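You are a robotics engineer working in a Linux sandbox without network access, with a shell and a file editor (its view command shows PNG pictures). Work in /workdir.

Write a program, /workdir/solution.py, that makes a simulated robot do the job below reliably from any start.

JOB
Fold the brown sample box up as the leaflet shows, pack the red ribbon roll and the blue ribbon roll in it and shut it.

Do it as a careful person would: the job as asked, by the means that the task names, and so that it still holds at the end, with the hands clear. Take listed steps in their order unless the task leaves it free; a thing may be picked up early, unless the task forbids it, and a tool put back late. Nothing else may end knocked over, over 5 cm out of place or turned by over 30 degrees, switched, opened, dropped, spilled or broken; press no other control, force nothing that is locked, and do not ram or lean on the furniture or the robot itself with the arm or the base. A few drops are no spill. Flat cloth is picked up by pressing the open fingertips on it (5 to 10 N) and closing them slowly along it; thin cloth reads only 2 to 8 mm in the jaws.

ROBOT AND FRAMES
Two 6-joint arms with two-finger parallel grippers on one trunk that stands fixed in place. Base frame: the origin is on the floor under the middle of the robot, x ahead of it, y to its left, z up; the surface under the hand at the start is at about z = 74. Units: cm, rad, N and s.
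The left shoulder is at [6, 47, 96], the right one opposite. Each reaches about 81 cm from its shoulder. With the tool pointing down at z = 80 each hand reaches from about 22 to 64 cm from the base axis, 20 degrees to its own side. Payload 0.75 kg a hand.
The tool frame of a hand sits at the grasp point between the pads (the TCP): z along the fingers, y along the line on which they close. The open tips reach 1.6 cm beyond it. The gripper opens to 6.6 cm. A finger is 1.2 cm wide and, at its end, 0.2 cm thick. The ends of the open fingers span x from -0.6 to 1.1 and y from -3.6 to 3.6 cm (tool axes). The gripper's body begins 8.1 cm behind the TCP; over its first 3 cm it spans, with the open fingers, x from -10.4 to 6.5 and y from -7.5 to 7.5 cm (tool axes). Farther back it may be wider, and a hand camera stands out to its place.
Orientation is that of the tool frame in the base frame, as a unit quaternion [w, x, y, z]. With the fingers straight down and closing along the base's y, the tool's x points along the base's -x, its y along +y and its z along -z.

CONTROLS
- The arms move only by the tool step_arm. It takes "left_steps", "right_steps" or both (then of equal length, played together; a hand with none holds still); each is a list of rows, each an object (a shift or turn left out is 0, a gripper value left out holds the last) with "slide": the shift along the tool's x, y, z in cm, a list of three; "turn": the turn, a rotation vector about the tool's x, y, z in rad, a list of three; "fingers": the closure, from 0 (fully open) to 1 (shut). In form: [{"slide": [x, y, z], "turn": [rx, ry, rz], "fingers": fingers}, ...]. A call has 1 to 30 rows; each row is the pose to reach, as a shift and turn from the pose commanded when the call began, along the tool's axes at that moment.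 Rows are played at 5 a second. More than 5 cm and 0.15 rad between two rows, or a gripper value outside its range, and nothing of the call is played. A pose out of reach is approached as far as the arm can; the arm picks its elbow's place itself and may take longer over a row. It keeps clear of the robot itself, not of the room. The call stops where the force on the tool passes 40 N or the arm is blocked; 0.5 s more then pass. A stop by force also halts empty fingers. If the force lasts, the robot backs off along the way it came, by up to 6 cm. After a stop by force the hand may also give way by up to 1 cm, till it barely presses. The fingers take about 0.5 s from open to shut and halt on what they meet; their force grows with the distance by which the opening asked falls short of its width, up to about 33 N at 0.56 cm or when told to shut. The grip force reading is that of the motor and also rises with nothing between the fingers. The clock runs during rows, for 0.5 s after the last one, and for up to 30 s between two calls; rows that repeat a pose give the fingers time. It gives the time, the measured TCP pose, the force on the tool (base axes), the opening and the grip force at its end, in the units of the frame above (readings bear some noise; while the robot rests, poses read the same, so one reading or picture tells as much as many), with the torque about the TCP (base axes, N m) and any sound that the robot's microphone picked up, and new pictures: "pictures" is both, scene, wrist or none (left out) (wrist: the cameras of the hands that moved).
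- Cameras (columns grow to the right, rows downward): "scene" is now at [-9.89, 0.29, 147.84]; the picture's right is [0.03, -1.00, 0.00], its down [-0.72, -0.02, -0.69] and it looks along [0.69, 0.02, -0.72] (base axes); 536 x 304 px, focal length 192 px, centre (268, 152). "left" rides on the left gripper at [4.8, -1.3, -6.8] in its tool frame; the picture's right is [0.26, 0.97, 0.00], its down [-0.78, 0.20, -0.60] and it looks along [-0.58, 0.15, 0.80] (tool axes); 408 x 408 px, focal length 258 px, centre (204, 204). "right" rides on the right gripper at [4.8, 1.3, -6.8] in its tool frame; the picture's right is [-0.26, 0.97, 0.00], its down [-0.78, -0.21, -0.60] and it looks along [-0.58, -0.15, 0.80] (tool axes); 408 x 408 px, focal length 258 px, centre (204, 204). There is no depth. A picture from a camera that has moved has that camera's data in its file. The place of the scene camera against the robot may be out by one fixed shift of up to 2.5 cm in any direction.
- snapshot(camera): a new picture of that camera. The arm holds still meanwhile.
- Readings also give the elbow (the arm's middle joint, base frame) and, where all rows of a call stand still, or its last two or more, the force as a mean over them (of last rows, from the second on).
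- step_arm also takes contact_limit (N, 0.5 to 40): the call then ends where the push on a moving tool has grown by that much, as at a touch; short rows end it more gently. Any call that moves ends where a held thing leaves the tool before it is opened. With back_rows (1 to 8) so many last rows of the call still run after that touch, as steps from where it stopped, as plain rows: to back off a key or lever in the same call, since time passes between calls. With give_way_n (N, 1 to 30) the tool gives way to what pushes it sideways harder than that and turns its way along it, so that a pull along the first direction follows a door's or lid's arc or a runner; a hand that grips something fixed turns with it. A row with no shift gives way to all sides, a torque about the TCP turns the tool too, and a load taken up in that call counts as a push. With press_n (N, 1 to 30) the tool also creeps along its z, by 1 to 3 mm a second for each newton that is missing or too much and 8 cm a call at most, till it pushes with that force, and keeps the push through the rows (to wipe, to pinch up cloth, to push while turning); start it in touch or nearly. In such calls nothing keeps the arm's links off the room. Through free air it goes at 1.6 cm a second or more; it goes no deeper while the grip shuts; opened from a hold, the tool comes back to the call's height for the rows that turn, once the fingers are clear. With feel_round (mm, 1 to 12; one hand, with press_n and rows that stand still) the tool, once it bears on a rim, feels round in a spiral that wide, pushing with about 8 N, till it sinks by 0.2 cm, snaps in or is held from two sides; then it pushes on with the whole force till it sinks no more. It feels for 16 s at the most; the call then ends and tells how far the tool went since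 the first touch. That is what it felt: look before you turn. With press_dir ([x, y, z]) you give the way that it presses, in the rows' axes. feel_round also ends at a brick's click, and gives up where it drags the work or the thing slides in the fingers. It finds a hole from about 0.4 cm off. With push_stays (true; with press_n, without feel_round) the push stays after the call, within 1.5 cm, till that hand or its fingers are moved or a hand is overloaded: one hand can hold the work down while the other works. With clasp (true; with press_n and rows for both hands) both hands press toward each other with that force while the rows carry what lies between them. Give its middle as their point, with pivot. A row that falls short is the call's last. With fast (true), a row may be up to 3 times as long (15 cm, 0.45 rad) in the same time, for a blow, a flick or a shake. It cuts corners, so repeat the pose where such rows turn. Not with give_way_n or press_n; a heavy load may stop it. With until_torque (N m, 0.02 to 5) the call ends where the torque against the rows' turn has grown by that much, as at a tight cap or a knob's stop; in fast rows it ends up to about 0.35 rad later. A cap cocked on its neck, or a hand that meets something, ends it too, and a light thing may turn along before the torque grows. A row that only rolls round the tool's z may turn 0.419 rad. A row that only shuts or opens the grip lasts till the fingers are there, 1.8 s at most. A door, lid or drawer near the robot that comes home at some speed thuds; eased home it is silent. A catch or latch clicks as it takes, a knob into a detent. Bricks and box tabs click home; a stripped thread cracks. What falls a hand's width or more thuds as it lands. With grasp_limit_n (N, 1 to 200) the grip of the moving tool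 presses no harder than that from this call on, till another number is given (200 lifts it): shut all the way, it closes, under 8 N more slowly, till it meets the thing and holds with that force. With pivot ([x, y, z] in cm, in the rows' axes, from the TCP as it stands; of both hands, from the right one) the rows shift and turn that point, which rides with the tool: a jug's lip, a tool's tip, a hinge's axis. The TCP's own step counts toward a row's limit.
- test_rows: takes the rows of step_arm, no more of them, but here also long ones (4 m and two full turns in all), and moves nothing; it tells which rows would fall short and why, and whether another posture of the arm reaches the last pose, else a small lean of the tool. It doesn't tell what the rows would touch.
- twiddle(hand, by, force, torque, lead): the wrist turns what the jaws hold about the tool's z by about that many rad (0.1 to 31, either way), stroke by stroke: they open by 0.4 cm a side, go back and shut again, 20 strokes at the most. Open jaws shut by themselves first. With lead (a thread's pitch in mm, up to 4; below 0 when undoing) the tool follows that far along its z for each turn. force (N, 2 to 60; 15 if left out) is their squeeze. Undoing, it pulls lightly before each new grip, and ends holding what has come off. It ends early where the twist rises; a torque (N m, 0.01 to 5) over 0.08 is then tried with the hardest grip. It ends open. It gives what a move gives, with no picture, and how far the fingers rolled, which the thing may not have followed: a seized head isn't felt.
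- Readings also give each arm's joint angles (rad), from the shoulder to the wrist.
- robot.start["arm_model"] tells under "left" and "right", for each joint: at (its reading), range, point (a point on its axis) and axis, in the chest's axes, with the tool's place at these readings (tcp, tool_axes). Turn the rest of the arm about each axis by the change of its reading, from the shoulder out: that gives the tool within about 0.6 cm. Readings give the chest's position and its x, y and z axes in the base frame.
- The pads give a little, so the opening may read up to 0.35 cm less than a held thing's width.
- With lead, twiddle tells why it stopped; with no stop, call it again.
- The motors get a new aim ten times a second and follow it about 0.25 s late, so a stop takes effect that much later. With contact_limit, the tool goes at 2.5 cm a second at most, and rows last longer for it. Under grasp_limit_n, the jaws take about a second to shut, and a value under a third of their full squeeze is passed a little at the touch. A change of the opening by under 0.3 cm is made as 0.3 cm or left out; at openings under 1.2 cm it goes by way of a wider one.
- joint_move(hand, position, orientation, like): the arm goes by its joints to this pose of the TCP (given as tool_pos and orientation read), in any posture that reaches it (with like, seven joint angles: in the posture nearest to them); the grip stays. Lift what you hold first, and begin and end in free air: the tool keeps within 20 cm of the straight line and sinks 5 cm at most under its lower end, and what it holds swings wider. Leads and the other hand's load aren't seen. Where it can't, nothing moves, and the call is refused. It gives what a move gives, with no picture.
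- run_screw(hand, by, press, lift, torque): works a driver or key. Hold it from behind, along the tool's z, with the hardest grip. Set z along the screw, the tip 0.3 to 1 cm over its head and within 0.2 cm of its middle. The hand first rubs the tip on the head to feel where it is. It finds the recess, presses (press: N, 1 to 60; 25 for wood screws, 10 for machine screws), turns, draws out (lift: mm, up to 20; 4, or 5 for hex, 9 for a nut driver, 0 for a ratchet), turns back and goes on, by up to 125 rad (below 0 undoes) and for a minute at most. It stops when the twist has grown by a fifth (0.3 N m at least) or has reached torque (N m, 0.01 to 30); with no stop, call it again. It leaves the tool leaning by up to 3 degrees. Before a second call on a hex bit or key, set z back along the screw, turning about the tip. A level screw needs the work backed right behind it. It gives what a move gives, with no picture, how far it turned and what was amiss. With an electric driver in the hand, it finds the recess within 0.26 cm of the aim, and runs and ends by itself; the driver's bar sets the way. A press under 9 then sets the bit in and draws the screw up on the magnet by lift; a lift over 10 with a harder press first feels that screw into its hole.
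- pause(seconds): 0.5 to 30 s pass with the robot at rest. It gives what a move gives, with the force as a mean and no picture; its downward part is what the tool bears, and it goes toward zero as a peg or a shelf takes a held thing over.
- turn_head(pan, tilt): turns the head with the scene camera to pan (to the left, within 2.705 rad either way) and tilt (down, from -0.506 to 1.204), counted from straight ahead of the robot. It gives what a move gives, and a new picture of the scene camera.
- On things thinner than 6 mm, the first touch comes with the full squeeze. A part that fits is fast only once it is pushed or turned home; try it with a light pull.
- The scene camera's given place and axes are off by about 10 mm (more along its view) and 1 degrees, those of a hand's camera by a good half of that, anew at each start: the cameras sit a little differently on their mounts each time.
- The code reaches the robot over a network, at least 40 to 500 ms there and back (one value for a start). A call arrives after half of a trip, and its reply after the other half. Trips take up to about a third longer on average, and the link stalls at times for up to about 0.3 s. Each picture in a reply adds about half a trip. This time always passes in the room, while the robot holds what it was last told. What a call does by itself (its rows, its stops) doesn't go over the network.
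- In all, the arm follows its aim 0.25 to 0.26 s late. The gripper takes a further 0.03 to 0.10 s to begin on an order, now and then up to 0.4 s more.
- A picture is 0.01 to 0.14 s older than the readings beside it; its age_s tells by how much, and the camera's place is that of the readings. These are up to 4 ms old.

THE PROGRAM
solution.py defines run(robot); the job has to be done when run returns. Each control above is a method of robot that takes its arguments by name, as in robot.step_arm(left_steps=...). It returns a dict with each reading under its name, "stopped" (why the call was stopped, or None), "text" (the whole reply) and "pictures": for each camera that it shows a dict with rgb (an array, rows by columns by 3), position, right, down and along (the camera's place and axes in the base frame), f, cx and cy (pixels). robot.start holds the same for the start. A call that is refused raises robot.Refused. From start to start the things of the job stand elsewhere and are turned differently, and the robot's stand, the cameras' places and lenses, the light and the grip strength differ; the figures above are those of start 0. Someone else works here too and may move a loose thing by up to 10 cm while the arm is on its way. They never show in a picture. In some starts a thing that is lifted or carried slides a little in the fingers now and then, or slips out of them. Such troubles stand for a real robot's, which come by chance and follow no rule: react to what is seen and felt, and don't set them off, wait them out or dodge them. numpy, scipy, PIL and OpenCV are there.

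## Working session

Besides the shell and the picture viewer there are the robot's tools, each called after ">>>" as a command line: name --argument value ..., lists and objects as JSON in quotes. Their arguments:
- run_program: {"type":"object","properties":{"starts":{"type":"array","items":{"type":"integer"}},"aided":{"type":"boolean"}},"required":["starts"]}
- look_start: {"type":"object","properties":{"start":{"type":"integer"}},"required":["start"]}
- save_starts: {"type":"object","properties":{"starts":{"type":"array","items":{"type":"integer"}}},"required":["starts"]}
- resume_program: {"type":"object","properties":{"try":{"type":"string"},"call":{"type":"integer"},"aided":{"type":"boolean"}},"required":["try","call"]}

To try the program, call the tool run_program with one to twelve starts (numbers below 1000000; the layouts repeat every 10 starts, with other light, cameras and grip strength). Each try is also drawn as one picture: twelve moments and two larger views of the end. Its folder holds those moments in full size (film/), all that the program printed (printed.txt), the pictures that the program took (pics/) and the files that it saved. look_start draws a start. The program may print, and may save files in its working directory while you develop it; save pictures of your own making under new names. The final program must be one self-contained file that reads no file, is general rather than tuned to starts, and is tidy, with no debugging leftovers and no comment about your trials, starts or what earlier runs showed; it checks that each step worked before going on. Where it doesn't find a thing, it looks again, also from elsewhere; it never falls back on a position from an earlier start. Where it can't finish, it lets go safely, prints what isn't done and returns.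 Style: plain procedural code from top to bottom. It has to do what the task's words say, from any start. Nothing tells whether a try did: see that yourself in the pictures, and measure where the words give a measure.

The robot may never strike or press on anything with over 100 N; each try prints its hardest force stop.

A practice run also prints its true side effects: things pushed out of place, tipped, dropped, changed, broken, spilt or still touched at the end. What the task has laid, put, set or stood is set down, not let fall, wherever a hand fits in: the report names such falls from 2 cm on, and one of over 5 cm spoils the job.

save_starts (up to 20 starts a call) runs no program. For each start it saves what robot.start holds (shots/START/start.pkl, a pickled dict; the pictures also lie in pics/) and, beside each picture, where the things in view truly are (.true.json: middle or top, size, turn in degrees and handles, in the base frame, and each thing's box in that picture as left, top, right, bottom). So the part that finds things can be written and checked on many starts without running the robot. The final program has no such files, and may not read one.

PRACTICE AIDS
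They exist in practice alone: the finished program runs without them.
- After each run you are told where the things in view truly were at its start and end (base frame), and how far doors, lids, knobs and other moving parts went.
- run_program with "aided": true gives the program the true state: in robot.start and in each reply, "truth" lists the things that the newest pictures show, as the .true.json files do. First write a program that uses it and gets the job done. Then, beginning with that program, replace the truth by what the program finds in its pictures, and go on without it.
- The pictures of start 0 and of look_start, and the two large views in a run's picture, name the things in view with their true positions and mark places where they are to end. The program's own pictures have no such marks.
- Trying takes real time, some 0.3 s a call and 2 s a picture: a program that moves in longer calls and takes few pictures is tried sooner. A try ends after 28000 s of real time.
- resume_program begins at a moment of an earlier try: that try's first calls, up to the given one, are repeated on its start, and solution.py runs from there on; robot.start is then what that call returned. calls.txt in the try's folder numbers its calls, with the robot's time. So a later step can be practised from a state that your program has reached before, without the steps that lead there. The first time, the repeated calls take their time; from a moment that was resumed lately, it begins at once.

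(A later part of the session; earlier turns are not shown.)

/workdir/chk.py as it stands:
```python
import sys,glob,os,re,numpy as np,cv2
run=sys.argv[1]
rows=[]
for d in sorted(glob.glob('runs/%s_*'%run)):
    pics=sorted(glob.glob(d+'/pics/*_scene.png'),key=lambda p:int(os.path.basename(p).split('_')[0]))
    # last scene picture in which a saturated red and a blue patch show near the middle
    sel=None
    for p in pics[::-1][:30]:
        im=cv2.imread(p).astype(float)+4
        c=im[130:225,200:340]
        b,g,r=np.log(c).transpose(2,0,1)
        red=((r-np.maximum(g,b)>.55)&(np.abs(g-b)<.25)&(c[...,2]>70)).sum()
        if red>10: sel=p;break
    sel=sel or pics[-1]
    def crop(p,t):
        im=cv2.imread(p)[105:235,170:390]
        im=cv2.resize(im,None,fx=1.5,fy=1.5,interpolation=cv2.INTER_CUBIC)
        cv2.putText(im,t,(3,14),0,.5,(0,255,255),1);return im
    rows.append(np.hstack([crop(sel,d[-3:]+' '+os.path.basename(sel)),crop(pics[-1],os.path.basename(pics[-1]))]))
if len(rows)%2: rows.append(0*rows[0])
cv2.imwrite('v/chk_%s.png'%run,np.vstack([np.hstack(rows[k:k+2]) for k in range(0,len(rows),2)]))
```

```bash
cd /workdir && python chk.py 088; cmp solution.py runs/088_start4210/solution.py && cmp solution.py runs/087_start200/solution.py && echo same; head -3 runs/088_start4214/calls.txt; grep -c -i -E "slip|left the tool" runs/08[78]_*/calls.txt | tr '\n' ' '
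```

```text
same
1 1.5 s turn_head
2 4.3 s joint_move
3 6.7 s joint_move
runs/087_start200/calls.txt:0 runs/087_start201/calls.txt:0 runs/087_start202/calls.txt:0 runs/087_start203/calls.txt:0 runs/087_start204/calls.txt:0 runs/087_start205/calls.txt:0 runs/087_start206/calls.txt:0 runs/087_start207/calls.txt:0 runs/087_start208/calls.txt:0 runs/087_start209/calls.txt:0 runs/088_start4210/calls.txt:0 runs/088_start4211/calls.txt:0 runs/088_start4212/calls.txt:0 runs/088_start4213/calls.txt:0 runs/088_start4214/calls.txt:0 runs/088_start4215/calls.txt:0 runs/088_start4216/calls.txt:0 runs/088_start4217/calls.txt:0 runs/088_start4218/calls.txt:0 runs/088_start4219/calls.txt:0 
```

View /workdir/v/chk_088.png

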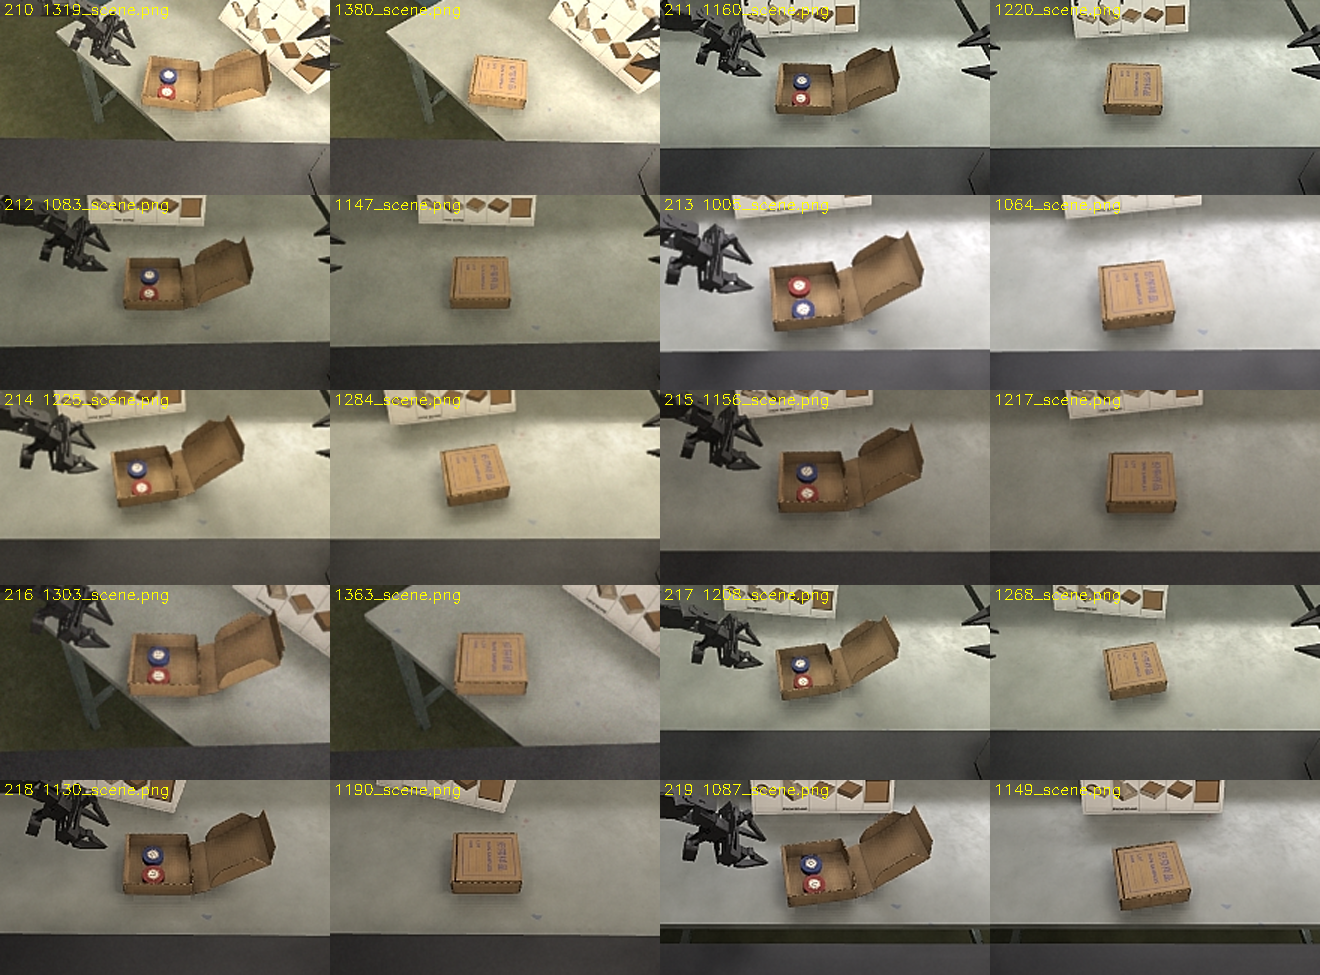

